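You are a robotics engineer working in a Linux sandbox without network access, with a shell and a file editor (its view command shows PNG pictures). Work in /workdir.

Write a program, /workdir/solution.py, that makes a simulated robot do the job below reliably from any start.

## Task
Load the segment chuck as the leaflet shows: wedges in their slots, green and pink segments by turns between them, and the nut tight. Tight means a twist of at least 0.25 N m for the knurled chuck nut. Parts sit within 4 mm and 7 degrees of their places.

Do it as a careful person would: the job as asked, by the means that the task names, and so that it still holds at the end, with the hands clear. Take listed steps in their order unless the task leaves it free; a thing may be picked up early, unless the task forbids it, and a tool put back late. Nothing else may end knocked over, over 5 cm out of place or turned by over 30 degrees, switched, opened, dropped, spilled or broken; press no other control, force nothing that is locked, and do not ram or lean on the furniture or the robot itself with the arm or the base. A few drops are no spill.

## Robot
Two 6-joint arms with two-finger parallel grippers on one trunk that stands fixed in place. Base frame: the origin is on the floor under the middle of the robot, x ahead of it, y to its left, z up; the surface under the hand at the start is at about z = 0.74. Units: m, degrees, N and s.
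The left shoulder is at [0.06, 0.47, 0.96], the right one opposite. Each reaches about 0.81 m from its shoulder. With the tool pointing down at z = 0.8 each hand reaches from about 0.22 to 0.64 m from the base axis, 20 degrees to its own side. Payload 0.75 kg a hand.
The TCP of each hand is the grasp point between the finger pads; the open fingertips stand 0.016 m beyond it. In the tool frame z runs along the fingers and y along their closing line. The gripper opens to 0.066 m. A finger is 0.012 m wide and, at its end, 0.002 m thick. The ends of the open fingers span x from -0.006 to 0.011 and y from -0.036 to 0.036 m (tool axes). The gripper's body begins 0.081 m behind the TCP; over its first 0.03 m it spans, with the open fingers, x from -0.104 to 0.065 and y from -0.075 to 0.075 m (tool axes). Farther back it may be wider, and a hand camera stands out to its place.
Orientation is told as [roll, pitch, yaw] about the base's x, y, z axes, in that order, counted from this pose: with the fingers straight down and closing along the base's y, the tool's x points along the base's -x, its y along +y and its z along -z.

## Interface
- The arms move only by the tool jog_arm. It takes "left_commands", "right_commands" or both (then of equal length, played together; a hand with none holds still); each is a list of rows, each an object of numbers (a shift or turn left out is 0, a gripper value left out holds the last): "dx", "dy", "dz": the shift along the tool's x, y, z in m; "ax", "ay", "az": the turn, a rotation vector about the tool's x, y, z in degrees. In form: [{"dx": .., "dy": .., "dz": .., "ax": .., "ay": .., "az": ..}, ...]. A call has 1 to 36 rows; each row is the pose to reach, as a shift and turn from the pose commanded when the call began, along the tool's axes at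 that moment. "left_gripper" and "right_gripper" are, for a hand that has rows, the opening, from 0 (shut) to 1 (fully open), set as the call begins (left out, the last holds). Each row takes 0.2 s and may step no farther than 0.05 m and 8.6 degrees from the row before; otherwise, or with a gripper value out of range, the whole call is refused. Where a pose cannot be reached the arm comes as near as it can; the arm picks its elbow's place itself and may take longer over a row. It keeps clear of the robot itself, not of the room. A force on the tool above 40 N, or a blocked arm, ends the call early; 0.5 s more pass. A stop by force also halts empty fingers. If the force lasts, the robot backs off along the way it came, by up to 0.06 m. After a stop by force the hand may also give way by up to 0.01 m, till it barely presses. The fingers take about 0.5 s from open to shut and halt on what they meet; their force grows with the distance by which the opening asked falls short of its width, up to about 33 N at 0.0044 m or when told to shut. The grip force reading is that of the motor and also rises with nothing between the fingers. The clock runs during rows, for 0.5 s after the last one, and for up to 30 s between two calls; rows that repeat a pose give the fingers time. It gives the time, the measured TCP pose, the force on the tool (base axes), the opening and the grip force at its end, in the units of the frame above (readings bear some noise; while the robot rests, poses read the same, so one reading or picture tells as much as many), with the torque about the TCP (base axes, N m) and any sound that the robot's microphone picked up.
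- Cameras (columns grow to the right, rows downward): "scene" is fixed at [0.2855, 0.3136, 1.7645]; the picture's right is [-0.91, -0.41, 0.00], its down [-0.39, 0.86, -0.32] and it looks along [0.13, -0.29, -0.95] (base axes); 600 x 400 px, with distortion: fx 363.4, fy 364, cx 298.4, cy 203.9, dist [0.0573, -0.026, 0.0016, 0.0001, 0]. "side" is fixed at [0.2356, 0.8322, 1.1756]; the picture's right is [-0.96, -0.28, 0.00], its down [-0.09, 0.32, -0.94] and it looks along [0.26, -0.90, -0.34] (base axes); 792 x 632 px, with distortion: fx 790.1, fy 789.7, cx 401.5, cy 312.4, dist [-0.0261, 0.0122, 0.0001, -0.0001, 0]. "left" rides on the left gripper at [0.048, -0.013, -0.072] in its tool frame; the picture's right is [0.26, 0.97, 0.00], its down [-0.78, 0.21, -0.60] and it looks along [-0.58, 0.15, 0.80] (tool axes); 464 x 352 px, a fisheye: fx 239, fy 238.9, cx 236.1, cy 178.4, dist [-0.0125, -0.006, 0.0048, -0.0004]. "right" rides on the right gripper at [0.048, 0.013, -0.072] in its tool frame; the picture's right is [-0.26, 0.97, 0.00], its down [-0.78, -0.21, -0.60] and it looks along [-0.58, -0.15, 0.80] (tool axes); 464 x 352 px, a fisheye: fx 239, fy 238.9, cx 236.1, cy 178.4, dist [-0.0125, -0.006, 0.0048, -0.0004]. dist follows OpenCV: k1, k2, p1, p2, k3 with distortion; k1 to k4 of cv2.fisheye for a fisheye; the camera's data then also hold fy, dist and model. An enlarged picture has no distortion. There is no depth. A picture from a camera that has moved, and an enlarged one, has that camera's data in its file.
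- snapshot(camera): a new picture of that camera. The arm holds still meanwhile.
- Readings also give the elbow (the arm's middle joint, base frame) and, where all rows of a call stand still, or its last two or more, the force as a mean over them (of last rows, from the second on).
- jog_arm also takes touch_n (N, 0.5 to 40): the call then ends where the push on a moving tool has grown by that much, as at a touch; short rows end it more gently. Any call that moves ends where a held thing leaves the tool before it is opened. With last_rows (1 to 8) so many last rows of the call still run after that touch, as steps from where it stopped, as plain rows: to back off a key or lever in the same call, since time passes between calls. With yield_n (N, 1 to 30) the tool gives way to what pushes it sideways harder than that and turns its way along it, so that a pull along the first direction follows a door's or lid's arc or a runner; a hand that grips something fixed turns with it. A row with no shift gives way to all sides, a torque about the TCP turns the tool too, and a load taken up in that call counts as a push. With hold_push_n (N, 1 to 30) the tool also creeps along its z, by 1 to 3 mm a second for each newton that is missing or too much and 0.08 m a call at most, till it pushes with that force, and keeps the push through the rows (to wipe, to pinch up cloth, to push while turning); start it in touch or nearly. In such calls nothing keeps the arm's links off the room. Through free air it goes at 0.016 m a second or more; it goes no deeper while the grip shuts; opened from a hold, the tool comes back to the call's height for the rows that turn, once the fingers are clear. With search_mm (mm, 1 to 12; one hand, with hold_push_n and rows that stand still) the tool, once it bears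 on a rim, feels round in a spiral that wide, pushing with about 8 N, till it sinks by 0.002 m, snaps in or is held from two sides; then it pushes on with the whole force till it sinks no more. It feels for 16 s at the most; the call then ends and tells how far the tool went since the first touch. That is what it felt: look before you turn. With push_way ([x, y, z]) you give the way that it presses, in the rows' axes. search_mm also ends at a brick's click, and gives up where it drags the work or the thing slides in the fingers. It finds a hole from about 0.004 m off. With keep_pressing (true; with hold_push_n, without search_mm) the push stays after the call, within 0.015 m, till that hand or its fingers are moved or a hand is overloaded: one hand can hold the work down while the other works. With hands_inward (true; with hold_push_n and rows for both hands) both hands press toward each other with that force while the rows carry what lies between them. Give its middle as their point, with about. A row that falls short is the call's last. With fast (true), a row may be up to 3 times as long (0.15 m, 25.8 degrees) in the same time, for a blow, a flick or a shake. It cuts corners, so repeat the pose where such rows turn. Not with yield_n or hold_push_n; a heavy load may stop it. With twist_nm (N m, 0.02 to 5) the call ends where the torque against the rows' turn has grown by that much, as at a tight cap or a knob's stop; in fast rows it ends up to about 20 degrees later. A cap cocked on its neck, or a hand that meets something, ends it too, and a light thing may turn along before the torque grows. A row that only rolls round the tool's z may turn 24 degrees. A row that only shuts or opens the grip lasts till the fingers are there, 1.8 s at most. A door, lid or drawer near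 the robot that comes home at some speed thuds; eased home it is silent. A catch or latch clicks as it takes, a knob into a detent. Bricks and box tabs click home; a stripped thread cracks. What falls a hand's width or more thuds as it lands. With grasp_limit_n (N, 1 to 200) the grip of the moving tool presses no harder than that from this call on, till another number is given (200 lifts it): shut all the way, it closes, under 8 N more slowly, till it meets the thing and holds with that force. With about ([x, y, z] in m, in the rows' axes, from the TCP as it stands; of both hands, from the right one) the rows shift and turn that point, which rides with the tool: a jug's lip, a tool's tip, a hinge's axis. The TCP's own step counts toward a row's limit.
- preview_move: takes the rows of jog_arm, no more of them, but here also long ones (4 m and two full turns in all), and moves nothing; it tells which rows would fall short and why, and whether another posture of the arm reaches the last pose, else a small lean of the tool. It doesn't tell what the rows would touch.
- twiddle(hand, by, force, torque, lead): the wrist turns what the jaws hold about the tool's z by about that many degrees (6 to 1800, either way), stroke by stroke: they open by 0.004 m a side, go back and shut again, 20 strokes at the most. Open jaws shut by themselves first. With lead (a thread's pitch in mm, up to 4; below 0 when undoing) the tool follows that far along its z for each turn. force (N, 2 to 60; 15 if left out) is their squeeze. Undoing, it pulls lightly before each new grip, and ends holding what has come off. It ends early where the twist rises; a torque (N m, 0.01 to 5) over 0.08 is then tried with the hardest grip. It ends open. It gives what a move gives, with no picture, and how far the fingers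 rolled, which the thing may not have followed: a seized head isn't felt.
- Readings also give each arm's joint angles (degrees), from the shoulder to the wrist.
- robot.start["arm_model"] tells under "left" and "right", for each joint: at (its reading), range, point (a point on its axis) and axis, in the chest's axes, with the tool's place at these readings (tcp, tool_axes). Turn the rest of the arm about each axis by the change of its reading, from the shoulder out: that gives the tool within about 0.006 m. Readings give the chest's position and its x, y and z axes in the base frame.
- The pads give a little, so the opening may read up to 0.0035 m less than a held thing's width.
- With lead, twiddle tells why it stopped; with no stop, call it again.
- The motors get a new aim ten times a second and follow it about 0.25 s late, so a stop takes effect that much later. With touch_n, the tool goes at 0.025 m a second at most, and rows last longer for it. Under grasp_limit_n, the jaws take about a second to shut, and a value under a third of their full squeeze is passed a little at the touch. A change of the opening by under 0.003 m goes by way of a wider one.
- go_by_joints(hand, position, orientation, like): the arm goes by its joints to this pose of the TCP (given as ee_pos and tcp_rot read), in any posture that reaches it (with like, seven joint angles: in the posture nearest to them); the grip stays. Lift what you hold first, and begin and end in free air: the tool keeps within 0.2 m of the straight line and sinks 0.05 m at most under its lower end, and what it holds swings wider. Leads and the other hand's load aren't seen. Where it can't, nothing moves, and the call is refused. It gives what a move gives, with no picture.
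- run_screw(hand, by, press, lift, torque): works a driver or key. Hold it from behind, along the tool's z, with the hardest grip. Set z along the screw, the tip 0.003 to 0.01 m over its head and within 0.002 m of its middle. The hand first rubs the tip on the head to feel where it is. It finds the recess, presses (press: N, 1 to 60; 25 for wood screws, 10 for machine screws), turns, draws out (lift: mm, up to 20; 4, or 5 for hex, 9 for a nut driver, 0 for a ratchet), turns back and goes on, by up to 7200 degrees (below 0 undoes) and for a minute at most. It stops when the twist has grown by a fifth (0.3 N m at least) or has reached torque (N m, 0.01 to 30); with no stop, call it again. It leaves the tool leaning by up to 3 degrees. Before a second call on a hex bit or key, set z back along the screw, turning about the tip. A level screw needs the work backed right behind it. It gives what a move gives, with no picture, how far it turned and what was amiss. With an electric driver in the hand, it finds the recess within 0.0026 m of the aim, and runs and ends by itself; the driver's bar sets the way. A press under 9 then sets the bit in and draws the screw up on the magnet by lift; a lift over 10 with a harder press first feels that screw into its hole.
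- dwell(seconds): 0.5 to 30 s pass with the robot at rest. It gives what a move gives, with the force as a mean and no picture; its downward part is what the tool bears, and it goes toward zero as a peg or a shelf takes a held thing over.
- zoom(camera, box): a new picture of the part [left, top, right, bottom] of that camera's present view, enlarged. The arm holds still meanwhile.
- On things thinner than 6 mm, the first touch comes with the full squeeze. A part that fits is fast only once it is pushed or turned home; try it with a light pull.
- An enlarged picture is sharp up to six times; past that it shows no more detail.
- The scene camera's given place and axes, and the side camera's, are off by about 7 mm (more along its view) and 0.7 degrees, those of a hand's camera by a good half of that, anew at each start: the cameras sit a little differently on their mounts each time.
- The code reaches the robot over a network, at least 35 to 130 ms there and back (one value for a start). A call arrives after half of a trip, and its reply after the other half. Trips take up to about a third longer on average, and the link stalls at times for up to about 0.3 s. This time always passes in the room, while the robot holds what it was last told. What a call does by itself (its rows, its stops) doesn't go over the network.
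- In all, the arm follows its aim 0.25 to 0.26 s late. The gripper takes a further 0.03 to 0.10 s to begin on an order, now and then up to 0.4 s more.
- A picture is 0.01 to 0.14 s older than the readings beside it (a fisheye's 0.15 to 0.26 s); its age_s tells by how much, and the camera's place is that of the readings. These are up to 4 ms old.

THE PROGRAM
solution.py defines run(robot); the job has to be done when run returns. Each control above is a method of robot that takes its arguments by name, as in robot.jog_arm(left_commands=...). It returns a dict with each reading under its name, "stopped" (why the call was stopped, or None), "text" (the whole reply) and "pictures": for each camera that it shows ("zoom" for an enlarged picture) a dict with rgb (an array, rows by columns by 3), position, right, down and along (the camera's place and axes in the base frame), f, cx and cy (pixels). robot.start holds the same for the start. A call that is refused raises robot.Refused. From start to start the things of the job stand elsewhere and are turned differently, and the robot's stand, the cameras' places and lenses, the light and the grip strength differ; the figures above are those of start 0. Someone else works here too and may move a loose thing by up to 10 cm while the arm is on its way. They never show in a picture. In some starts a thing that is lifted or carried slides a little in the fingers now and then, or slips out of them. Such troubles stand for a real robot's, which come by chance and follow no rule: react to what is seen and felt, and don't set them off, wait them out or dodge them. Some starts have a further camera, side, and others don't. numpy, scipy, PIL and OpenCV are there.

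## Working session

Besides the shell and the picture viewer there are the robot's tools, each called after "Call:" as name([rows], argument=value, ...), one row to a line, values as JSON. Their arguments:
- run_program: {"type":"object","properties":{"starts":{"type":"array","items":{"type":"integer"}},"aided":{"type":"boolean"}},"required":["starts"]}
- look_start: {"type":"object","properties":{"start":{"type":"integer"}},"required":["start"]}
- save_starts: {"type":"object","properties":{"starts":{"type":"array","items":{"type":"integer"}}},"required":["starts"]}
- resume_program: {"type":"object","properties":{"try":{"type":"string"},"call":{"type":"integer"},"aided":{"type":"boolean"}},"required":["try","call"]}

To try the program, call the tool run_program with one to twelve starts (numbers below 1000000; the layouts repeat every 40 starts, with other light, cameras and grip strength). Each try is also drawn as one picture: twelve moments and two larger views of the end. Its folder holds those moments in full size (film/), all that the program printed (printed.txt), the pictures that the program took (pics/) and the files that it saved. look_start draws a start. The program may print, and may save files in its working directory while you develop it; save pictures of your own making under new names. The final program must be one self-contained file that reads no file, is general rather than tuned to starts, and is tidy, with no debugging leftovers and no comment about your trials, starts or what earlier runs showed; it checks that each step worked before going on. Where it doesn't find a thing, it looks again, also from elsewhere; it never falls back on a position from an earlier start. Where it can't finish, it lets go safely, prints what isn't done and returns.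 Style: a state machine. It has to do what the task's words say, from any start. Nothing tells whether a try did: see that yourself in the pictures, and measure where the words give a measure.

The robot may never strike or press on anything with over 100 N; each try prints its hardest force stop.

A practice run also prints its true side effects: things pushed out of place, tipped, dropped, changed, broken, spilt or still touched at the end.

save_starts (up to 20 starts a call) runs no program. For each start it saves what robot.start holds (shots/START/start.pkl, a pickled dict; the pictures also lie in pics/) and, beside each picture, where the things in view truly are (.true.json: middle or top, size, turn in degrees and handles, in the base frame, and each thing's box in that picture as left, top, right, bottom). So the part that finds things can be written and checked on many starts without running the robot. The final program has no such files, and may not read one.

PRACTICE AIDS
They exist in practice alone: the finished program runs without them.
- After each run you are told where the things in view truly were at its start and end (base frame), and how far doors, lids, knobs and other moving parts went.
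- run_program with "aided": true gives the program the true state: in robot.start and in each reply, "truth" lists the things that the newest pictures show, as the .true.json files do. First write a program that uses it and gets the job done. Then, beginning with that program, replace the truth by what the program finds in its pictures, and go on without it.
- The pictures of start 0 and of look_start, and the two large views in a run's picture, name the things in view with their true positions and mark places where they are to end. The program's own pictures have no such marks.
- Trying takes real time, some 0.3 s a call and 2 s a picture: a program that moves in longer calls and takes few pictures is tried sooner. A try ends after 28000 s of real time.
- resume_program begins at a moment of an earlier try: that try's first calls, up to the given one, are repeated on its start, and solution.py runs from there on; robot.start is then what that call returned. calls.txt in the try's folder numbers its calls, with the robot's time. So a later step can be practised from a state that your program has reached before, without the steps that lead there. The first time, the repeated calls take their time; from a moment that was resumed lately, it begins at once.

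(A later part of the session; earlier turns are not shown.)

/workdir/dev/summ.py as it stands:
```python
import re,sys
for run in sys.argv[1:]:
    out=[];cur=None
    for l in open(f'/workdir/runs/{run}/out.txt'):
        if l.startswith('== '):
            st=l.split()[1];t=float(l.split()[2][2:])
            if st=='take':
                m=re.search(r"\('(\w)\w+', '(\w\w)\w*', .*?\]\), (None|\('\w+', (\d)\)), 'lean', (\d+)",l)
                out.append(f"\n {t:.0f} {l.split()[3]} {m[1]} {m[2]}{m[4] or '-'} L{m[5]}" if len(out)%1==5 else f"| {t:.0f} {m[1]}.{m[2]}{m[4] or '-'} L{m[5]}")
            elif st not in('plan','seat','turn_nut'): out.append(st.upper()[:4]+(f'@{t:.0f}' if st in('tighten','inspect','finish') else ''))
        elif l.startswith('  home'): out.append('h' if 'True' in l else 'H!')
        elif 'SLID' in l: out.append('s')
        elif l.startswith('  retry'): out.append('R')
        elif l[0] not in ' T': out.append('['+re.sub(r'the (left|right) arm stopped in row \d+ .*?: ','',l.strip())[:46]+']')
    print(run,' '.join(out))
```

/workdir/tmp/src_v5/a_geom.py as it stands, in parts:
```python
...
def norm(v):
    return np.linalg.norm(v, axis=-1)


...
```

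Call:
run_program(starts=[200,201,202,203,209,226,234,218], aided=true)

```text
start 200: the program ran to its end; ended at 2308 s after 1577 calls; force stops 1, the hardest at 40 N; side effects: none; picture: runs/018_start200/film.png
truly, at the start (base frame, m): chuck body middle [0.514, -0.072, 0.787], turned -78.0 degrees; brass wedge middle [0.609, -0.229, 0.755], turned -8.0 degrees; coarse grinding segment middle [0.564, 0.107, 0.782], turned 49.0 degrees; brass wedge middle [0.549, -0.29, 0.755], turned 63.0 degrees; fine grinding segment middle [0.42, 0.099, 0.782], turned -175.0 degrees; brass wedge middle [0.607, -0.375, 0.755], turned -11.0 degrees; coarse grinding segment middle [0.646, 0.234, 0.782], turned 171.0 degrees; brass wedge middle [0.462, -0.237, 0.755], turned -76.0 degrees; fine grinding segment middle [0.573, 0.205, 0.782], turned -137.0 degrees; brass wedge middle [0.45, -0.312, 0.755], turned -11.0 degrees; coarse grinding segment middle [0.623, 0.363, 0.782], turned 153.0 degrees; brass wedge middle [0.324, -0.273, 0.755], turned -10.0 degrees; fine grinding segment middle [0.435, 0.315, 0.782], turned -93.0 degrees; clamp plate middle [0.362, 0.225, 0.753], turned 177.0 degrees; thrust collar middle [0.34, -0.158, 0.744], turned 49.0 degrees; knurled chuck nut middle [0.436, -0.394, 0.749], turned 60.0 degrees
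truly, at the end (base frame, m): chuck body middle [0.345, -0.005, 0.787], turned -80.0 degrees; brass wedge middle [0.391, 0.039, 0.776], turned 40.0 degrees; coarse grinding segment middle [0.422, 0.006, 0.799], turned 8.0 degrees; brass wedge middle [0.405, -0.028, 0.771], turned -22.0 degrees; fine grinding segment middle [0.358, 0.39, 0.782], turned 20.0 degrees; brass wedge middle [0.333, 0.058, 0.771], turned 103.0 degrees; coarse grinding segment middle [0.318, -0.078, 0.798], turned -111.0 degrees; brass wedge middle [0.356, -0.068, 0.771], turned -80.0 degrees; fine grinding segment middle [0.573, 0.205, 0.782], turned -137.0 degrees; brass wedge middle [0.296, -0.045, 0.771], turned -141.0 degrees; coarse grinding segment middle [0.294, 0.053, 0.798], turned 132.0 degrees; brass wedge middle [0.285, 0.016, 0.771], turned 162.0 degrees; fine grinding segment middle [0.478, 0.33, 0.782], turned 40.0 degrees; clamp plate middle [0.362, 0.224, 0.753], turned 177.0 degrees; thrust collar middle [0.34, -0.158, 0.744], turned 49.0 degrees; knurled chuck nut middle [0.436, -0.394, 0.749], turned 60.0 degrees
ed its limit; TIME LIMIT; Not done: 3 pink not in place, 1 plate not in place, 1 collar not in place, 1 nut not in p; END -gpg-g [2.7 3. ] BAD wedge:7mm/66 pink:323mm/50 pink:244mm/153 pink:283mm/30;

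start 201: the program ran to its end; ended at 874 s after 558 calls; force stops 0; side effects: none; picture: runs/018_start201/film.png
truly, at the start (base frame, m): chuck body middle [0.411, 0.049, 0.787], turned -140.0 degrees; brass wedge middle [0.537, -0.132, 0.755], turned -158.0 degrees; coarse grinding segment middle [0.528, 0.222, 0.782], turned -90.0 degrees; brass wedge middle [0.522, -0.195, 0.755], turned 5.0 degrees; fine grinding segment middle [0.395, 0.255, 0.782], turned -167.0 degrees; brass wedge middle [0.595, -0.293, 0.755], turned -13.0 degrees; coarse grinding segment middle [0.529, 0.29, 0.782], turned 180.0 degrees; brass wedge middle [0.411, -0.134, 0.755], turned -1.0 degrees; fine grinding segment middle [0.293, 0.243, 0.782], turned 167.0 degrees; brass wedge middle [0.373, -0.208, 0.755], turned -68.0 degrees; coarse grinding segment middle [0.522, 0.392, 0.782], turned -153.0 degrees; brass wedge middle [0.467, -0.29, 0.755], turned -148.0 degrees; fine grinding segment middle [0.423, 0.382, 0.782], turned -167.0 degrees; clamp plate middle [0.3, 0.425, 0.753], turned -27.0 degrees; thrust collar middle [0.469, -0.385, 0.744], turned -14.0 degrees; knurled chuck nut middle [0.271, -0.228, 0.749], turned 66.0 degrees
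truly, at the end (base frame, m): chuck body middle [0.358, 0.005, 0.787], turned -142.0 degrees; brass wedge middle [0.367, -0.059, 0.771], turned -82.0 degrees; coarse grinding segment middle [0.31, 0.065, 0.798], turned 128.0 degrees; brass wedge middle [0.349, 0.069, 0.771], turned 98.0 degrees; fine grinding segment middle [0.397, -0.029, 0.8], turned -111.0 degrees; brass wedge middle [0.408, 0.044, 0.771], turned 38.0 degrees; coarse grinding segment middle [0.435, 0.015, 0.798], turned 7.0 degrees; brass wedge middle [0.417, -0.019, 0.771], turned -22.0 degrees; fine grinding segment middle [0.388, 0.076, 0.798], turned 68.0 degrees; brass wedge middle [0.298, 0.029, 0.771], turned 158.0 degrees; coarse grinding segment middle [0.33, -0.066, 0.798], turned -112.0 degrees; brass wedge middle [0.308, -0.034, 0.771], turned -140.0 degrees; fine grinding segment middle [0.282, -0.007, 0.798], turned -172.0 degrees; clamp plate middle [0.3, 0.425, 0.753], turned -27.0 degrees; thrust collar middle [0.469, -0.385, 0.744], turned -14.0 degrees; knurled chuck nut middle [0.271, -0.228, 0.749], turned 66.0 degrees
dge is found within reach.; Not done: 1 wedge not in place, 1 pink not in place, 1 plate not in place, 1 collar not in; END gpgpgp [1.4 2. ] BAD pink:29mm/92 plate:426mm/0 collar:412mm/0 nut:262mm/0;

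start 202: the program ran to its end; ended at 1840 s after 1138 calls; force stops 0; side effects: sc segment2 was dropped, not set down; sc segment3 was dropped, not set down; sc plate was dropped, not set down; picture: runs/018_start202/film.png
truly, at the start (base frame, m): chuck body middle [0.469, -0.046, 0.787], turned -116.0 degrees; brass wedge middle [0.61, -0.227, 0.755], turned 10.0 degrees; coarse grinding segment middle [0.543, 0.142, 0.782], turned -166.0 degrees; brass wedge middle [0.555, -0.308, 0.755], turned -110.0 degrees; fine grinding segment middle [0.452, 0.137, 0.782], turned -173.0 degrees; brass wedge middle [0.529, -0.431, 0.755], turned -98.0 degrees; coarse grinding segment middle [0.695, 0.181, 0.782], turned 148.0 degrees; brass wedge middle [0.49, -0.242, 0.755], turned 8.0 degrees; fine grinding segment middle [0.331, 0.144, 0.782], turned 173.0 degrees; brass wedge middle [0.337, -0.255, 0.755], turned -21.0 degrees; coarse grinding segment middle [0.54, 0.324, 0.782], turned -167.0 degrees; brass wedge middle [0.461, -0.431, 0.755], turned 2.0 degrees; fine grinding segment middle [0.478, 0.341, 0.782], turned -178.0 degrees; clamp plate middle [0.367, 0.297, 0.753], turned 107.0 degrees; thrust collar middle [0.649, -0.361, 0.744], turned 120.0 degrees; knurled chuck nut middle [0.339, -0.369, 0.749], turned -122.0 degrees
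truly, at the end (base frame, m): chuck body middle [0.368, -0.019, 0.787], turned -110.0 degrees; brass wedge middle [0.391, 0.041, 0.771], turned 70.0 degrees; coarse grinding segment middle [0.296, 0.006, 0.798], turned 160.0 degrees; brass wedge middle [0.348, -0.08, 0.771], turned -109.0 degrees; fine grinding segment middle [0.311, -0.07, 0.798], turned -140.0 degrees; brass wedge middle [0.327, 0.029, 0.771], turned 131.0 degrees; coarse grinding segment middle [0.383, -0.096, 0.798], turned -79.0 degrees; brass wedge middle [0.432, -0.009, 0.771], turned 10.0 degrees; fine grinding segment middle [0.442, -0.046, 0.798], turned -19.0 degrees; brass wedge middle [0.41, -0.069, 0.771], turned -49.0 degrees; coarse grinding segment middle [0.429, 0.029, 0.798], turned 40.0 degrees; brass wedge middle [0.306, -0.03, 0.771], turned -170.0 degrees; fine grinding segment middle [0.356, 0.056, 0.798], turned 100.0 degrees; clamp plate middle [0.369, -0.019, 0.799], turned 163.0 degrees; thrust collar middle [0.368, -0.019, 0.816], turned 104.0 degrees; knurled chuck nut middle [0.351, -0.057, 0.803], turned -130.0 degrees
s found within reach.; Trouble: no nut is found within reach.; Trouble: no nut is found within reach.; Not done: 1 nut not in place, nut not tight; END gpgpgp [2.6 1. ] BAD pink:1mm/180 nut:50mm/180;

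start 203: the program ran to its end; ended at 810 s after 525 calls; force stops 0; side effects: none; picture: runs/018_start203/film.png
truly, at the start (base frame, m): chuck body middle [0.51, -0.098, 0.787], turned -93.0 degrees; brass wedge middle [0.613, -0.287, 0.755], turned -16.0 degrees; coarse grinding segment middle [0.598, 0.083, 0.782], turned 127.0 degrees; brass wedge middle [0.595, -0.337, 0.755], turned -1.0 degrees; fine grinding segment middle [0.414, 0.068, 0.782], turned -167.0 degrees; brass wedge middle [0.582, -0.388, 0.755], turned 3.0 degrees; coarse grinding segment middle [0.707, 0.195, 0.782], turned -159.0 degrees; brass wedge middle [0.521, -0.266, 0.755], turned 5.0 degrees; fine grinding segment middle [0.61, 0.207, 0.782], turned 177.0 degrees; brass wedge middle [0.498, -0.362, 0.755], turned -30.0 degrees; coarse grinding segment middle [0.609, 0.303, 0.782], turned -173.0 degrees; brass wedge middle [0.508, -0.49, 0.755], turned 46.0 degrees; fine grinding segment middle [0.547, 0.198, 0.782], turned -41.0 degrees; clamp plate middle [0.396, 0.301, 0.753], turned 68.0 degrees; thrust collar middle [0.369, -0.202, 0.744], turned -127.0 degrees; knurled chuck nut middle [0.393, -0.354, 0.749], turned 78.0 degrees
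truly, at the end (base frame, m): chuck body middle [0.388, -0.003, 0.787], turned -96.0 degrees; brass wedge middle [0.447, 0.023, 0.771], turned 23.0 degrees; coarse grinding segment middle [0.435, 0.059, 0.798], turned 52.0 degrees; brass wedge middle [0.394, 0.061, 0.771], turned 84.0 degrees; fine grinding segment middle [0.365, 0.174, 0.782], turned 180.0 degrees; brass wedge middle [0.336, 0.034, 0.771], turned 145.0 degrees; coarse grinding segment middle [0.486, -0.095, 0.753], turned 64.0 degrees; brass wedge middle [0.331, -0.029, 0.771], turned -155.0 degrees; fine grinding segment middle [0.61, 0.207, 0.782], turned 177.0 degrees; brass wedge middle [0.44, -0.04, 0.771], turned -36.0 degrees; coarse grinding segment middle [0.311, 0.004, 0.798], turned 175.0 degrees; brass wedge middle [0.382, -0.066, 0.771], turned -96.0 degrees; fine grinding segment middle [0.547, 0.198, 0.782], turned -41.0 degrees; clamp plate middle [0.396, 0.301, 0.753], turned 68.0 degrees; thrust collar middle [0.369, -0.202, 0.744], turned -127.0 degrees; knurled chuck nut middle [0.393, -0.354, 0.749], turned 78.0 degrees
is found within reach.; Not done: 1 green not in place, 3 pink not in place, 1 plate not in place, 1 collar not in; END g-ppg- [1.6 2. ] BAD pink:108mm/66 green:83mm/158 pink:230mm/123 pink:180mm/95;

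start 209: the program ran to its end; ended at 2413 s after 1131 calls; force stops 0; side effects: none; picture: runs/018_start209/film.png
truly, at the start (base frame, m): chuck body middle [0.489, -0.153, 0.787], turned 106.0 degrees; brass wedge middle [0.597, -0.328, 0.755], turned 20.0 degrees; coarse grinding segment middle [0.572, 0.021, 0.782], turned 165.0 degrees; brass wedge middle [0.574, -0.394, 0.755], turned 116.0 degrees; fine grinding segment middle [0.438, 0.03, 0.782], turned -174.0 degrees; brass wedge middle [0.616, -0.48, 0.755], turned -10.0 degrees; coarse grinding segment middle [0.615, 0.14, 0.782], turned -163.0 degrees; brass wedge middle [0.418, -0.328, 0.755], turned -37.0 degrees; fine grinding segment middle [0.511, 0.037, 0.782], turned 0.0 degrees; brass wedge middle [0.452, -0.407, 0.755], turned -1.0 degrees; coarse grinding segment middle [0.535, 0.137, 0.782], turned -147.0 degrees; brass wedge middle [0.534, -0.519, 0.755], turned -28.0 degrees; fine grinding segment middle [0.342, 0.231, 0.782], turned 172.0 degrees; clamp plate middle [0.329, 0.088, 0.753], turned 119.0 degrees; thrust collar middle [0.683, -0.373, 0.744], turned 137.0 degrees; knurled chuck nut middle [0.294, -0.412, 0.749], turned 37.0 degrees
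truly, at the end (base frame, m): chuck body middle [0.37, -0.113, 0.787], turned 106.0 degrees; brass wedge middle [0.415, -0.067, 0.771], turned 46.0 degrees; coarse grinding segment middle [0.351, -0.188, 0.798], turned -103.0 degrees; brass wedge middle [0.433, -0.128, 0.771], turned -14.0 degrees; fine grinding segment middle [0.427, -0.166, 0.798], turned -44.0 degrees; brass wedge middle [0.353, -0.051, 0.771], turned 106.0 degrees; coarse grinding segment middle [0.445, -0.092, 0.798], turned 16.0 degrees; brass wedge middle [0.326, -0.16, 0.771], turned -133.0 degrees; fine grinding segment middle [0.39, -0.035, 0.799], turned 76.0 degrees; brass wedge middle [0.388, -0.174, 0.771], turned -74.0 degrees; coarse grinding segment middle [0.314, -0.057, 0.799], turned 135.0 degrees; brass wedge middle [0.308, -0.096, 0.771], turned 166.0 degrees; fine grinding segment middle [0.294, -0.136, 0.799], turned -163.0 degrees; clamp plate middle [0.342, -0.076, 0.811], turned 6.0 degrees; thrust collar middle [0.683, -0.373, 0.744], turned 137.0 degrees; knurled chuck nut middle [0.294, -0.412, 0.749], turned 37.0 degrees
 on the plate.; TIME LIMIT; Not done: 2 wedge not in place, 1 plate not in place, 1 collar not in place, 1 nut not in; END gpgpgp [3.2 6. ] BAD pink:2mm/180 plate:48mm/124 collar:413mm/0 nut:319mm/0;

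start 226: the program ran to its end; ended at 1199 s after 775 calls; force stops 0; side effects: none; picture: runs/018_start226/film.png
truly, at the start (base frame, m): chuck body middle [0.552, -0.092, 0.787], turned -70.0 degrees; brass wedge middle [0.591, -0.295, 0.755], turned 124.0 degrees; coarse grinding segment middle [0.571, 0.103, 0.782], turned -155.0 degrees; brass wedge middle [0.613, -0.359, 0.755], turned 3.0 degrees; fine grinding segment middle [0.5, 0.088, 0.782], turned -159.0 degrees; brass wedge middle [0.601, -0.469, 0.755], turned 149.0 degrees; coarse grinding segment middle [0.608, 0.187, 0.782], turned 154.0 degrees; brass wedge middle [0.367, -0.152, 0.755], turned 34.0 degrees; fine grinding segment middle [0.633, 0.09, 0.782], turned 180.0 degrees; brass wedge middle [0.479, -0.364, 0.755], turned 106.0 degrees; coarse grinding segment middle [0.525, 0.221, 0.782], turned -108.0 degrees; brass wedge middle [0.485, -0.471, 0.755], turned 30.0 degrees; fine grinding segment middle [0.576, 0.344, 0.782], turned -180.0 degrees; clamp plate middle [0.371, 0.274, 0.753], turned 137.0 degrees; thrust collar middle [0.335, 0.062, 0.744], turned 10.0 degrees; knurled chuck nut middle [0.383, -0.401, 0.749], turned 113.0 degrees
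truly, at the end (base frame, m): chuck body middle [0.403, -0.055, 0.787], turned -70.0 degrees; brass wedge middle [0.363, -0.103, 0.771], turned -130.0 degrees; coarse grinding segment middle [0.331, -0.082, 0.798], turned -160.0 degrees; brass wedge middle [0.467, -0.067, 0.771], turned -10.0 degrees; fine grinding segment middle [0.345, -0.005, 0.798], turned 140.0 degrees; brass wedge middle [0.425, -0.115, 0.771], turned -70.0 degrees; coarse grinding segment middle [0.463, -0.105, 0.798], turned -40.0 degrees; brass wedge middle [0.341, -0.043, 0.771], turned 170.0 degrees; fine grinding segment middle [0.389, -0.131, 0.798], turned -100.0 degrees; brass wedge middle [0.445, -0.006, 0.771], turned 50.0 degrees; coarse grinding segment middle [0.416, 0.021, 0.798], turned 80.0 degrees; brass wedge middle [0.381, 0.006, 0.771], turned 110.0 degrees; fine grinding segment middle [0.476, -0.029, 0.798], turned 21.0 degrees; clamp plate middle [0.404, -0.055, 0.799], turned -153.0 degrees; thrust collar middle [0.404, -0.055, 0.816], turned 47.0 degrees; knurled chuck nut middle [0.403, -0.055, 0.83], turned 144.0 degrees
d thing left the tool; the com; Trouble: the left arm stopped in row 6 (left hand): the held thing left the tool; the comm; Done: the nut is tight at 0.37 N m.; END gpgpgp [1.5 1. ] BAD pink:1mm/180;

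start 234: the program ran to its end; ended at 1688 s after 1019 calls; force stops 0; side effects: sc segment1 on the floor; picture: runs/018_start234/film.png
truly, at the start (base frame, m): chuck body middle [0.524, -0.155, 0.787], turned -126.0 degrees; brass wedge middle [0.62, -0.348, 0.755], turned 16.0 degrees; coarse grinding segment middle [0.567, 0.046, 0.782], turned 175.0 degrees; brass wedge middle [0.669, -0.43, 0.755], turned 16.0 degrees; fine grinding segment middle [0.501, 0.033, 0.782], turned 179.0 degrees; brass wedge middle [0.624, -0.498, 0.755], turned -6.0 degrees; coarse grinding segment middle [0.638, 0.114, 0.782], turned 135.0 degrees; brass wedge middle [0.54, -0.327, 0.755], turned 3.0 degrees; fine grinding segment middle [0.429, 0.039, 0.782], turned -37.0 degrees; brass wedge middle [0.388, -0.35, 0.755], turned -5.0 degrees; coarse grinding segment middle [0.735, 0.203, 0.782], turned 110.0 degrees; brass wedge middle [0.444, -0.524, 0.755], turned 129.0 degrees; fine grinding segment middle [0.549, 0.277, 0.782], turned 175.0 degrees; clamp plate middle [0.397, 0.175, 0.753], turned -11.0 degrees; thrust collar middle [0.373, -0.475, 0.744], turned -122.0 degrees; knurled chuck nut middle [0.519, -0.42, 0.749], turned 61.0 degrees
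truly, at the end (base frame, m): chuck body middle [0.372, -0.026, 0.787], turned -128.0 degrees; brass wedge middle [0.435, -0.034, 0.771], turned -8.0 degrees; coarse grinding segment middle [0.381, 0.051, 0.798], turned 82.0 degrees; brass wedge middle [0.347, 0.033, 0.771], turned 113.0 degrees; fine grinding segment middle [0.126, 0.772, 0.013], turned 58.0 degrees; brass wedge middle [0.41, 0.024, 0.771], turned 52.0 degrees; coarse grinding segment middle [0.3, -0.056, 0.798], turned -156.0 degrees; brass wedge middle [0.395, -0.085, 0.771], turned -68.0 degrees; fine grinding segment middle [0.444, 0.003, 0.798], turned 22.0 degrees; brass wedge middle [0.308, -0.018, 0.771], turned 172.0 degrees; coarse grinding segment middle [0.434, -0.072, 0.798], turned -38.0 degrees; brass wedge middle [0.333, -0.076, 0.771], turned -127.0 degrees; fine grinding segment middle [0.311, 0.021, 0.798], turned 142.0 degrees; clamp plate middle [0.397, 0.175, 0.753], turned -11.0 degrees; thrust collar middle [0.373, -0.475, 0.744], turned -122.0 degrees; knurled chuck nut middle [0.519, -0.42, 0.749], turned 61.0 degrees
k is found within reach.; Not done: 1 pink not in place, 1 plate not in place, 1 collar not in place, 1 nut not in p; END -gpppg [1.9 2. ] BAD pink:1097mm/93 plate:208mm/0 collar:455mm/0 nut:428mm/0;

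start 218: the program ran to its end; ended at 594 s after 440 calls; force stops 0; side effects: none; picture: runs/018_start218/film.png
truly, at the start (base frame, m): chuck body middle [0.495, 0.025, 0.787], turned -84.0 degrees; brass wedge middle [0.631, -0.154, 0.755], turned -6.0 degrees; coarse grinding segment middle [0.618, 0.187, 0.782], turned 178.0 degrees; brass wedge middle [0.621, -0.258, 0.755], turned -61.0 degrees; fine grinding segment middle [0.568, 0.198, 0.782], turned -168.0 degrees; brass wedge middle [0.74, -0.299, 0.755], turned -36.0 degrees; coarse grinding segment middle [0.612, 0.309, 0.782], turned -165.0 degrees; brass wedge middle [0.472, -0.202, 0.755], turned -21.0 degrees; fine grinding segment middle [0.514, 0.302, 0.782], turned 179.0 degrees; brass wedge middle [0.397, -0.158, 0.755], turned -19.0 degrees; coarse grinding segment middle [0.64, 0.403, 0.782], turned -39.0 degrees; brass wedge middle [0.506, -0.371, 0.755], turned 131.0 degrees; fine grinding segment middle [0.544, 0.41, 0.782], turned 159.0 degrees; clamp plate middle [0.4, 0.308, 0.753], turned 139.0 degrees; thrust collar middle [0.365, -0.229, 0.744], turned 166.0 degrees; knurled chuck nut middle [0.495, -0.279, 0.749], turned 75.0 degrees
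truly, at the end (base frame, m): chuck body middle [0.389, -0.026, 0.787], turned -85.0 degrees; brass wedge middle [0.385, 0.038, 0.771], turned 94.0 degrees; coarse grinding segment middle [0.618, 0.187, 0.782], turned 178.0 degrees; brass wedge middle [0.448, -0.053, 0.771], turned -25.0 degrees; fine grinding segment middle [0.568, 0.198, 0.782], turned -168.0 degrees; brass wedge middle [0.748, -0.271, 0.75], turned -15.0 degrees; coarse grinding segment middle [0.612, 0.309, 0.782], turned -165.0 degrees; brass wedge middle [0.338, -0.062, 0.771], turned -145.0 degrees; fine grinding segment middle [0.514, 0.302, 0.782], turned 179.0 degrees; brass wedge middle [0.395, -0.089, 0.771], turned -85.0 degrees; coarse grinding segment middle [0.64, 0.403, 0.782], turned -39.0 degrees; brass wedge middle [0.332, 0.002, 0.771], turned 154.0 degrees; fine grinding segment middle [0.544, 0.41, 0.782], turned 159.0 degrees; clamp plate middle [0.4, 0.308, 0.753], turned 139.0 degrees; thrust collar middle [0.365, -0.229, 0.744], turned 166.0 degrees; knurled chuck nut middle [0.495, -0.279, 0.749], turned 75.0 degrees
found within reach.; Not done: 1 wedge not in place, 3 green not in place, 3 pink not in place, 1 plate not in; END --p--- [1.6 1. ] BAD green:243mm/113 pink:213mm/127 wedge:372mm/91 green:326mm/130;
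```

```bash
cd /workdir; python3 dev/summ.py $(ls runs|grep ^018) | sed -E 's/(\[?no [a-z]+ is found within reach.\]? )?(RECO SURV (SEAR )+){3,}/ ...loop... /g; s/SEAR SEAR( SEAR)+/SEAR+/g' | cut -c1-1500
```

```text
018_start200 SURV SEAR CALI SEAR | 38 l.pi- L0 SET_ | 78 l.ch- L40 DRAG SURV SEAR | 121 r.we5 L0 h | 169 r.we4 L0 h | 211 r.we3 L0 h | 249 r.we0 L8 h | 301 r.we2 L16 [DROP wedge row 3/49 foot 69 r 454] RECO SURV SEAR | 335 r.we2 L16 RECO SURV SEAR | 365 r.we2 L16 h | 422 r.we1 L24 [DROP wedge row 17/20 foot 64 r 61] RECO SURV SEAR SEAR | 480 l.gr1 L8 h | 527 l.gr5 L24 [DROP green row 10/15 foot 64 r 125] RECO SURV SEAR | 556 l.gr5 L15 h | 642 l.gr- L24 SET_ [DROP green row 9/14 foot 31 r 413] RECO SURV SEAR SEAR | 688 l.pi- L0 SET_ | 717 l.gr- L42 SET_ s | 754 l.gr3 L24 s h | 834 l.pi0 L8 s s s SET_ s | 908 l.pi0 L8 s s SET_ s | 983 l.pi0 L8 s s s s s SET_ s | 1070 l.pi0 L8 s s s s SET_ s s | 1157 l.pi0 L8 s s s s s s s s s s SET_ s | 1245 l.pi0 L8 s s s s s s s s s SET_ s s | 1354 l.pi0 L8 s s s s s s SET_ s | 1465 l.pi0 L8 s s s s s SET_ s s | 1562 l.pi0 L8 s s s s s SET_ s | 1660 l.pi0 L8 s s s s s s s s SET_ s s | 1772 l.pi0 L8 s s s s SET_ s s | 1870 l.pi0 L8 s s s s SET_ s | 1959 l.pi0 L8 s s s s s s SET_ s s | 2047 l.pi0 L8 s s s s s s s s SET_ | 2158 l.pi0 L8 s s s s s s s s SET_ s | 2256 l.pi0 L8 RECO SET_ s [Not done: 3 pink not in place, 1 plate not in ] [END -gpg-g [2.7 3. ] BAD wedge:7mm/66 pink:323]
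018_start201 SURV SEAR CALI SEAR | 36 r.ch- L24 DRAG SURV SEAR | 65 r.we4 L0 h | 102 r.we5 L16 RECO SURV SEAR | 128 r.we5 L8 h | 166 r.we3 L0 h | 206 r.we0 L8 h | 236 r.we1 L24 h | 268 r.we2 L24 s h | 325 l.gr2 L8 h | 380 l.gr0 L16 h | 418 l.gr4 L16 h | 456 l.pi1 L8 h | 493 l.pi3 L8 h | 527 l.pi5 L17 [DROP pink row 24/30 foot 122 r 52]  ...loop... | 688 l.we- L48  ...loop... [Not done: 1 wedge not in place, 1 pink not in ] [END gpgpgp [1.4 2. ] BAD pink:29mm/92 plate:42]
018_start202 SURV SEAR CALI SEAR | 37 l.ch- L16 DRAG SURV SEAR | 80 r.we3 L0 h | 119 r.we4 L0 h | 152 r.we5 L0 h | 185 r.we2 L8 s s h | 231 r.we0 L16 H! s H! H! H! h | 310 r.we1 L16 RECO SURV SEAR | 333 r.we1 L16 s h | 370 l.gr2 L16 h | 411 l.gr0 L16 h | 448 l.gr- L40 SET_ [DROP green row 9/26 foot 128 r 377] RECO SURV SEAR+ | 585 l.gr- L8 SET_ | 622 l.gr- L34 SET_ | 652 l.gr4 L16 h | 686 l.gr2 L32 h | 733 l.pi5 L0 [DROP pink row 2/21 foot 38 r 172] RECO SURV SEAR SEAR | 782 l.pi- L42 SET_ | 821 l.pi3 L1 h | 864 l.pi5 L16 [DROP pink row 2/20 foot 39 r 180] RECO SURV SEAR SEAR | 906 l.pi- L34 SET_ s | 948 l.pi- L33 SET_ | 986 l.pi5 L16 h | 1020 l.pi1 L40 RECO SURV SEAR | 1039 l.pi1 L40 [DROP pink row 6/25 foot 118 r 186] RECO SURV SEAR | 1081 l.pi1 L40 SET_ | 1178 r.pi1 L24 h SURV SEAR | 1226 l.pl0 L8 [DROP plate row 14/53 foot 123 r 291] RECO SURV SEAR | 1258 l.pl0 L8 h | 1300 r.co0 L16 [DROP collar row 16/24 foot 123 r 170] RECO SURV SEAR | 1344 r.co0 L8 s h | 1388 r.nu0 L0 [DROP nut row 46/56 foot 114 r 59]  ...loop... [Not done: 1 nut not in place, nut not tight] [END gpgpgp [2.6 1. ] BAD pink:1mm/180 nut:50mm]
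018_start203 SURV SEAR CALI SEAR | 36 l.pi- L8 SET_ | 64 l.ch- L40 DRAG SURV SEAR | 105 r.we4 L0 s s s H! s s SET_ s s | 165 r.we4 L8 h | 193 r.we3 L0 s h | 229 r.we5 L8 h | 261 r.we0 L24 h | 294 r.we1 L24 H! h | 340 r.we2 L8 h | 379 l.gr2 L8 s h | 422 l.gr0 L24 RECO SURV SEAR+ | 480 l.gr0 L24 h | 524 l.gr- L40 SET_ [DROP green row 20/23 foot 66 r 146]  ...loop... [Not done: 1 green not in place, 3 pink not in ] [END g-ppg- [1.6 2. ] BAD pink:108mm/66 green:8]
018_start209 SURV SEAR CALI SEAR | 37 r.ch- L0 DRAG SURV SEAR | 70 r.we5 L0 h | 106 r.we4 L1 [DROP wedge row 4/25 foot 60 r 222] RECO SURV SEAR | 142 r.we3 L0 h | 179 r.we4 L1 h | 213 r.we0 L0 [DROP wedge row 13/43 foot 54 r 288] RECO SURV SEAR | 245 r.we0 L0 h | 287 r.we2 L8 s h | 338 r.we1 L8 h | 370 l.gr2 L24 h | 412 r.gr4 L48 h | 453 l.gr- L32 SET_ | 491 l.gr0 L40 h | 529 l.pi3 L32 h | 572 l.pi1 L32 [DROP pink row 5/25 foot 96 r 207] RECO SURV SEAR | 600 l.pi1 L24 h | 647 r.pi5 L16 [DROP pink row 23/32 foot 125 r 68] RECO SURV SEAR SEAR | 705 r.pi- L33 SET_ s | 748 r.pi5 L8 h SURV SEAR | 789 r.pl0 L17 [DROP plate row 19/21 foot 131 r 6] RECO SURV SEAR+ | 930 r.pl- L28 RECO SURV SEAR+ | 1177 r.pl- L26 RECO SURV SEAR+ | 1344 r.pl- L25 RECO SURV SEAR+ | 1457 r.pl- L26 RECO SURV SEAR+ | 1672 l.we- L25 RECO SURV SEAR+ | 1776 r.pl- L26 RECO SURV SEAR+ RECO SURV SEAR+ | 2198 r.pl- L26 RECO SURV SEAR+ [Not done: 2 wedge not in place, 1 plate not in] [END gpgpgp [3.2 6. ] BAD pink:2mm/180 plate:48]
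018_start218 SURV SEAR CALI SEAR | 36 r.ch- L16 DRAG SURV SEAR | 71 r.we3 L0 h | 123 r.we2 L0 h | 170 r.we4 L8 RECO SURV SEAR | 193 r.we4 L0 h | 230 r.we1 L32 h | 273 r.we5 L16 [DROP wedge row 8/16 foot 44 r 230] RECO SURV SEAR | 304 r.we5 L8 h | 350 r.we- L37 SET_ [DROP wedge row 3/14 foot 24 r 442]  ...loop... [Not done: 1 wedge not in place, 3 green not in] [END --p--- [1.6 1. ] BAD green:243mm/113 pink:]
018_start226 SURV SEAR CALI SEAR | 36 r.we- L1 SET_ | 61 l.ch- L48 DRAG SURV SEAR | 111 r.we3 L0 h | 147 r.we5 L8 s s h | 185 r.we4 L8 h | 218 r.we2 L8 h | 253 r.we0 L16 [DROP wedge row 11/18 foot 51 r 172] RECO SURV SEAR | 282 r.we0 L16 h | 329 r.we1 L16 [DROP wedge row 8/20 foot 80 r 290] RECO SURV SEAR | 359 r.we1 L16 h | 396 l.gr1 L8 s h | 442 l.gr3 L24 h | 473 l.gr- L16 SET_ | 502 r.gr5 L32 h | 546 l.pi2 L8 h | 588 l.pi0 L24 [DROP pink row 22/39 foot 61 r 256] RECO SURV SEAR SEAR | 633 l.pi- L50 SET_ | 665 l.pi0 L24 h | 760 l.pi- L31 SET_ RECO SURV SEAR | 790 l.pi- L24 SET_ RECO SURV SEAR SEAR | 844 l.pi- L34 SET_ | 878 r.pi4 L32 h SURV SEAR | 931 l.pl0 L16 RECO SURV SEAR | 964 l.pl0 L16 h | 998 l.co0 L24 h | 1034 r.nu0 L0 STAR TIGH@1159 FINI@1185 SURV SEAR [Done: the nut is tight at 0.37 N m.] [END gpgpgp [1.5 1. ] BAD pink:1mm/180]
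018_start234 SURV SEAR CALI SEAR | 35 r.ch- L8 DRAG SURV SEAR | 69 l.pi- L8 SET_ | 100 l.ch- L24 DRAG SURV SEAR | 132 r.we4 L0 h | 165 r.we3 L0 s h | 200 r.we5 L0 RECO SURV SEAR | 222 r.we5 L0 h | 262 r.we0 L16 s h | 305 r.we1 L16 [DROP wedge row 25/26 foot 65 r 58] RECO SURV SEAR SEAR | 354 r.we2 L16 h | 394 l.pi- L24 SET_ RECO SURV SEAR SEAR | 458 l.we- L40 SET_ s | 488 l.we1 L8 h | 521 l.gr1 L33 s h | 584 l.gr3 L33 h | 632 l.gr- L48 SET_ | 671 r.gr5 L16 h | 716 l.pi2 L8 h | 759 l.pi0 L24 h | 804 l.pi4 L40 [DROP pink row 19/27 foot 135 r 111]  ...loop... [Not done: 1 pink not in place, 1 plate not in ] [END -gpppg [1.9 2. ] BAD pink:1097mm/93 plate:]
```

```bash
cd /workdir; cat > dev/slips.py <<'E'
import pickle,glob,re,sys,numpy as np
for run in sorted(sum((glob.glob(f'/workdir/runs/{p}_*') for p in sys.argv[1:]),[])):
    try: L=pickle.load(open(run+'/log.pkl','rb'))
    except Exception: continue
    g=None
    for i,(n,k,r) in enumerate(L):
        if n!='jog_arm': continue
        s='left' if 'left_commands' in k else 'right'
        if k.get(s+'_gripper')==0: g=(r['t'],np.array(r[s+'_ee_pos']),r[s+'_finger_gap'],i);lost=False
        elif s+'_gripper' in k: g=None
        if g and g[2]>.01 and not lost and (r[s+'_finger_gap']<.005 or 'left the tool' in (r.get('stopped') or '')):
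            lost=True;p=np.array(r[s+'_ee_pos'])
            print(run[14:],i,s[0],f'w{g[2]*1e3:.0f} dt {r["t"]-g[0]:.1f} calls {i-g[3]} dz {(p-g[1])[2]*1e3:.0f} dxy {np.linalg.norm((p-g[1])[:2])*1e3:.0f} gap {r[s+"_finger_gap"]*1e3:.0f}',(r.get('stopped') or '')[:18],'thud' in r['text'],len(k[s+'_commands']))
E
python3 dev/slips.py 010 011 012 013 014 015 016 017 018
```

```text
010_start53 147 r w22 dt 1.7 calls 1 dz 19 dxy 2 gap 0  False 6
011_start53 552 r w41 dt 118.2 calls 16 dz 147 dxy 358 gap 0  False 8
016_start101 495 l w38 dt 2.9 calls 2 dz 29 dxy 2 gap 0 stopped in row 3 ( False 20
016_start114 411 l w26 dt 5.5 calls 2 dz 122 dxy 108 gap 0 stopped in row 15  True 23
016_start116 515 r w42 dt 33.8 calls 15 dz 124 dxy 230 gap 0 stopped in row 5 ( False 7
016_start80 80 r w22 dt 1.8 calls 1 dz 19 dxy 0 gap 0  False 6
016_start80 130 r w22 dt 5.8 calls 2 dz 62 dxy 128 gap 0 stopped in row 17  False 29
016_start97 166 r w22 dt 6.2 calls 2 dz 56 dxy 344 gap 0 stopped in row 19  False 22
017_start138 280 r w20 dt 1.3 calls 1 dz 17 dxy 2 gap 0 stopped in row 4 ( False 6
017_start138 311 r w20 dt 1.3 calls 1 dz 13 dxy 2 gap 0 stopped in row 4 ( False 6
017_start146 142 r w22 dt 4.3 calls 2 dz 68 dxy 2 gap 0 stopped in row 9 ( False 28
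018_start201 74 r w22 dt 4.0 calls 2 dz 60 dxy 9 gap 0 stopped in row 9 ( False 21
018_start226 518 l w26 dt 6.3 calls 2 dz 34 dxy 75 gap 0 stopped in row 15  False 25
018_start226 544 l w64 dt 8.0 calls 2 dz 34 dxy 149 gap 0 stopped in row 24  False 26
018_start226 625 l w37 dt 2.5 calls 1 dz 23 dxy 0 gap 0 stopped in row 6 ( False 6
```

```bash
cd /workdir; f=runs/018_start200/out.txt; n=$(grep -n "DROP wedge row 17" $f | cut -d: -f1); sed -n "$n,+26p" $f | grep -v "^    mv" | cut -c1-260; ls runs/018_start200/find_*.jpg | head; n=$(grep -n "t=834" $f | tail -1| cut -d: -f1); sed -n "$n,+50p" $f | tail -42 | cut -c1-200
```

```text
DROP wedge row 17/20 foot 64 r 61
Trouble: dropped.
== recover t=449.7 c272 
== survey t=455.5 c276 
  found 9 [] missing {'wedge': 1} hints [[0.33, 0.06]] doubts set() lost False chuck [0.349, -0.008] edge 0.248 1.2s
== search t=465.6 c287 
  look 56 c289 l  cam [-0.9 -1.9 -1.2 -0.2  0.2  0.2] ch0.72/580 we0.83/94 we0.74/75 we0.83/93 we0.69/85 we0.94/54 pl0.90/183 gr0.98/63 pi0.99/38 pi0.96/169 0.3s
  look 57 c291 l  cam [-0.6 -0.3 -1.   0.   0.3  0.1] ch0.76/438 we0.90/79 we0.62/97 pl0.90/174 0.2s
  found 1 [('wedge', [0.337, 0.056, 0.771], 0, False)] missing {} hints [] doubts set() lost False chuck [0.349, -0.008] edge 0.248 2.0s
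  truth [('wedge', [0.39, 0.041, 0.777], 68), ('wedge', [0.333, 0.06, 0.771], 0)]
== search t=479.8 c291 
  seated ('slot', 1) [ 0.2 -1.   0.1 -0.   0.2  0.2]
  truth in chuck we(r64 a123 z16 t68) we(r65 a60 z16 t0) we(r64 a179 z16 t0) we(r63 a-0 z16 t0) we(r64 a-60 z16 t0) we(r64 a-121 z16 t0)
== plan t=479.8 c291 
== take t=479.8 c291 ('left', 'green', array([0.63, 0.36]), ('pocket', 1), 'lean', 8, 'w', np.float64(0.026), 'cost', np.float64(2.6))
  look 58 c293 l  cam [-0.4 -0.5  1.6 -0.3  0.2  0.4] gr0.85/132 pi0.98/69 0.1s
  look 59 c295 l  cam [ 0.5 -0.4  1.2  0.1 -0.1  0. ] gr0.79/132 pi1.00/49 0.1s
runs/018_start200/find_011.jpg
runs/018_start200/find_071.jpg
runs/018_start200/find_207.jpg
runs/018_start200/find_227.jpg
runs/018_start200/find_287.jpg
runs/018_start200/find_291.jpg
runs/018_start200/find_348.jpg
runs/018_start200/find_439.jpg
runs/018_start200/find_443.jpgsed: -e expression #1, char 1: unknown command: ','
```

```bash
cd /workdir; wc -l src/*.py; ls runs | tail -30
```

```text
    86 src/a_geom.py
   236 src/b_shapes.py
   212 src/c_view.py
    55 src/d_kin.py
   267 src/e_arm.py
   173 src/f_bench.py
   101 src/g_look.py
   337 src/h_plan.py
   260 src/i_find.py
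   417 src/k_job.py
  2144 total
016_start101
016_start106
016_start114
016_start116
016_start119
016_start80
016_start82
016_start83
016_start89
016_start90
016_start97
016_start98
017_start123
017_start128
017_start131
017_start138
017_start142
017_start146
017_start149
017_start154
017_start156
017_start159
018_start200
018_start201
018_start202
018_start203
018_start209
018_start218
018_start226
018_start234
```

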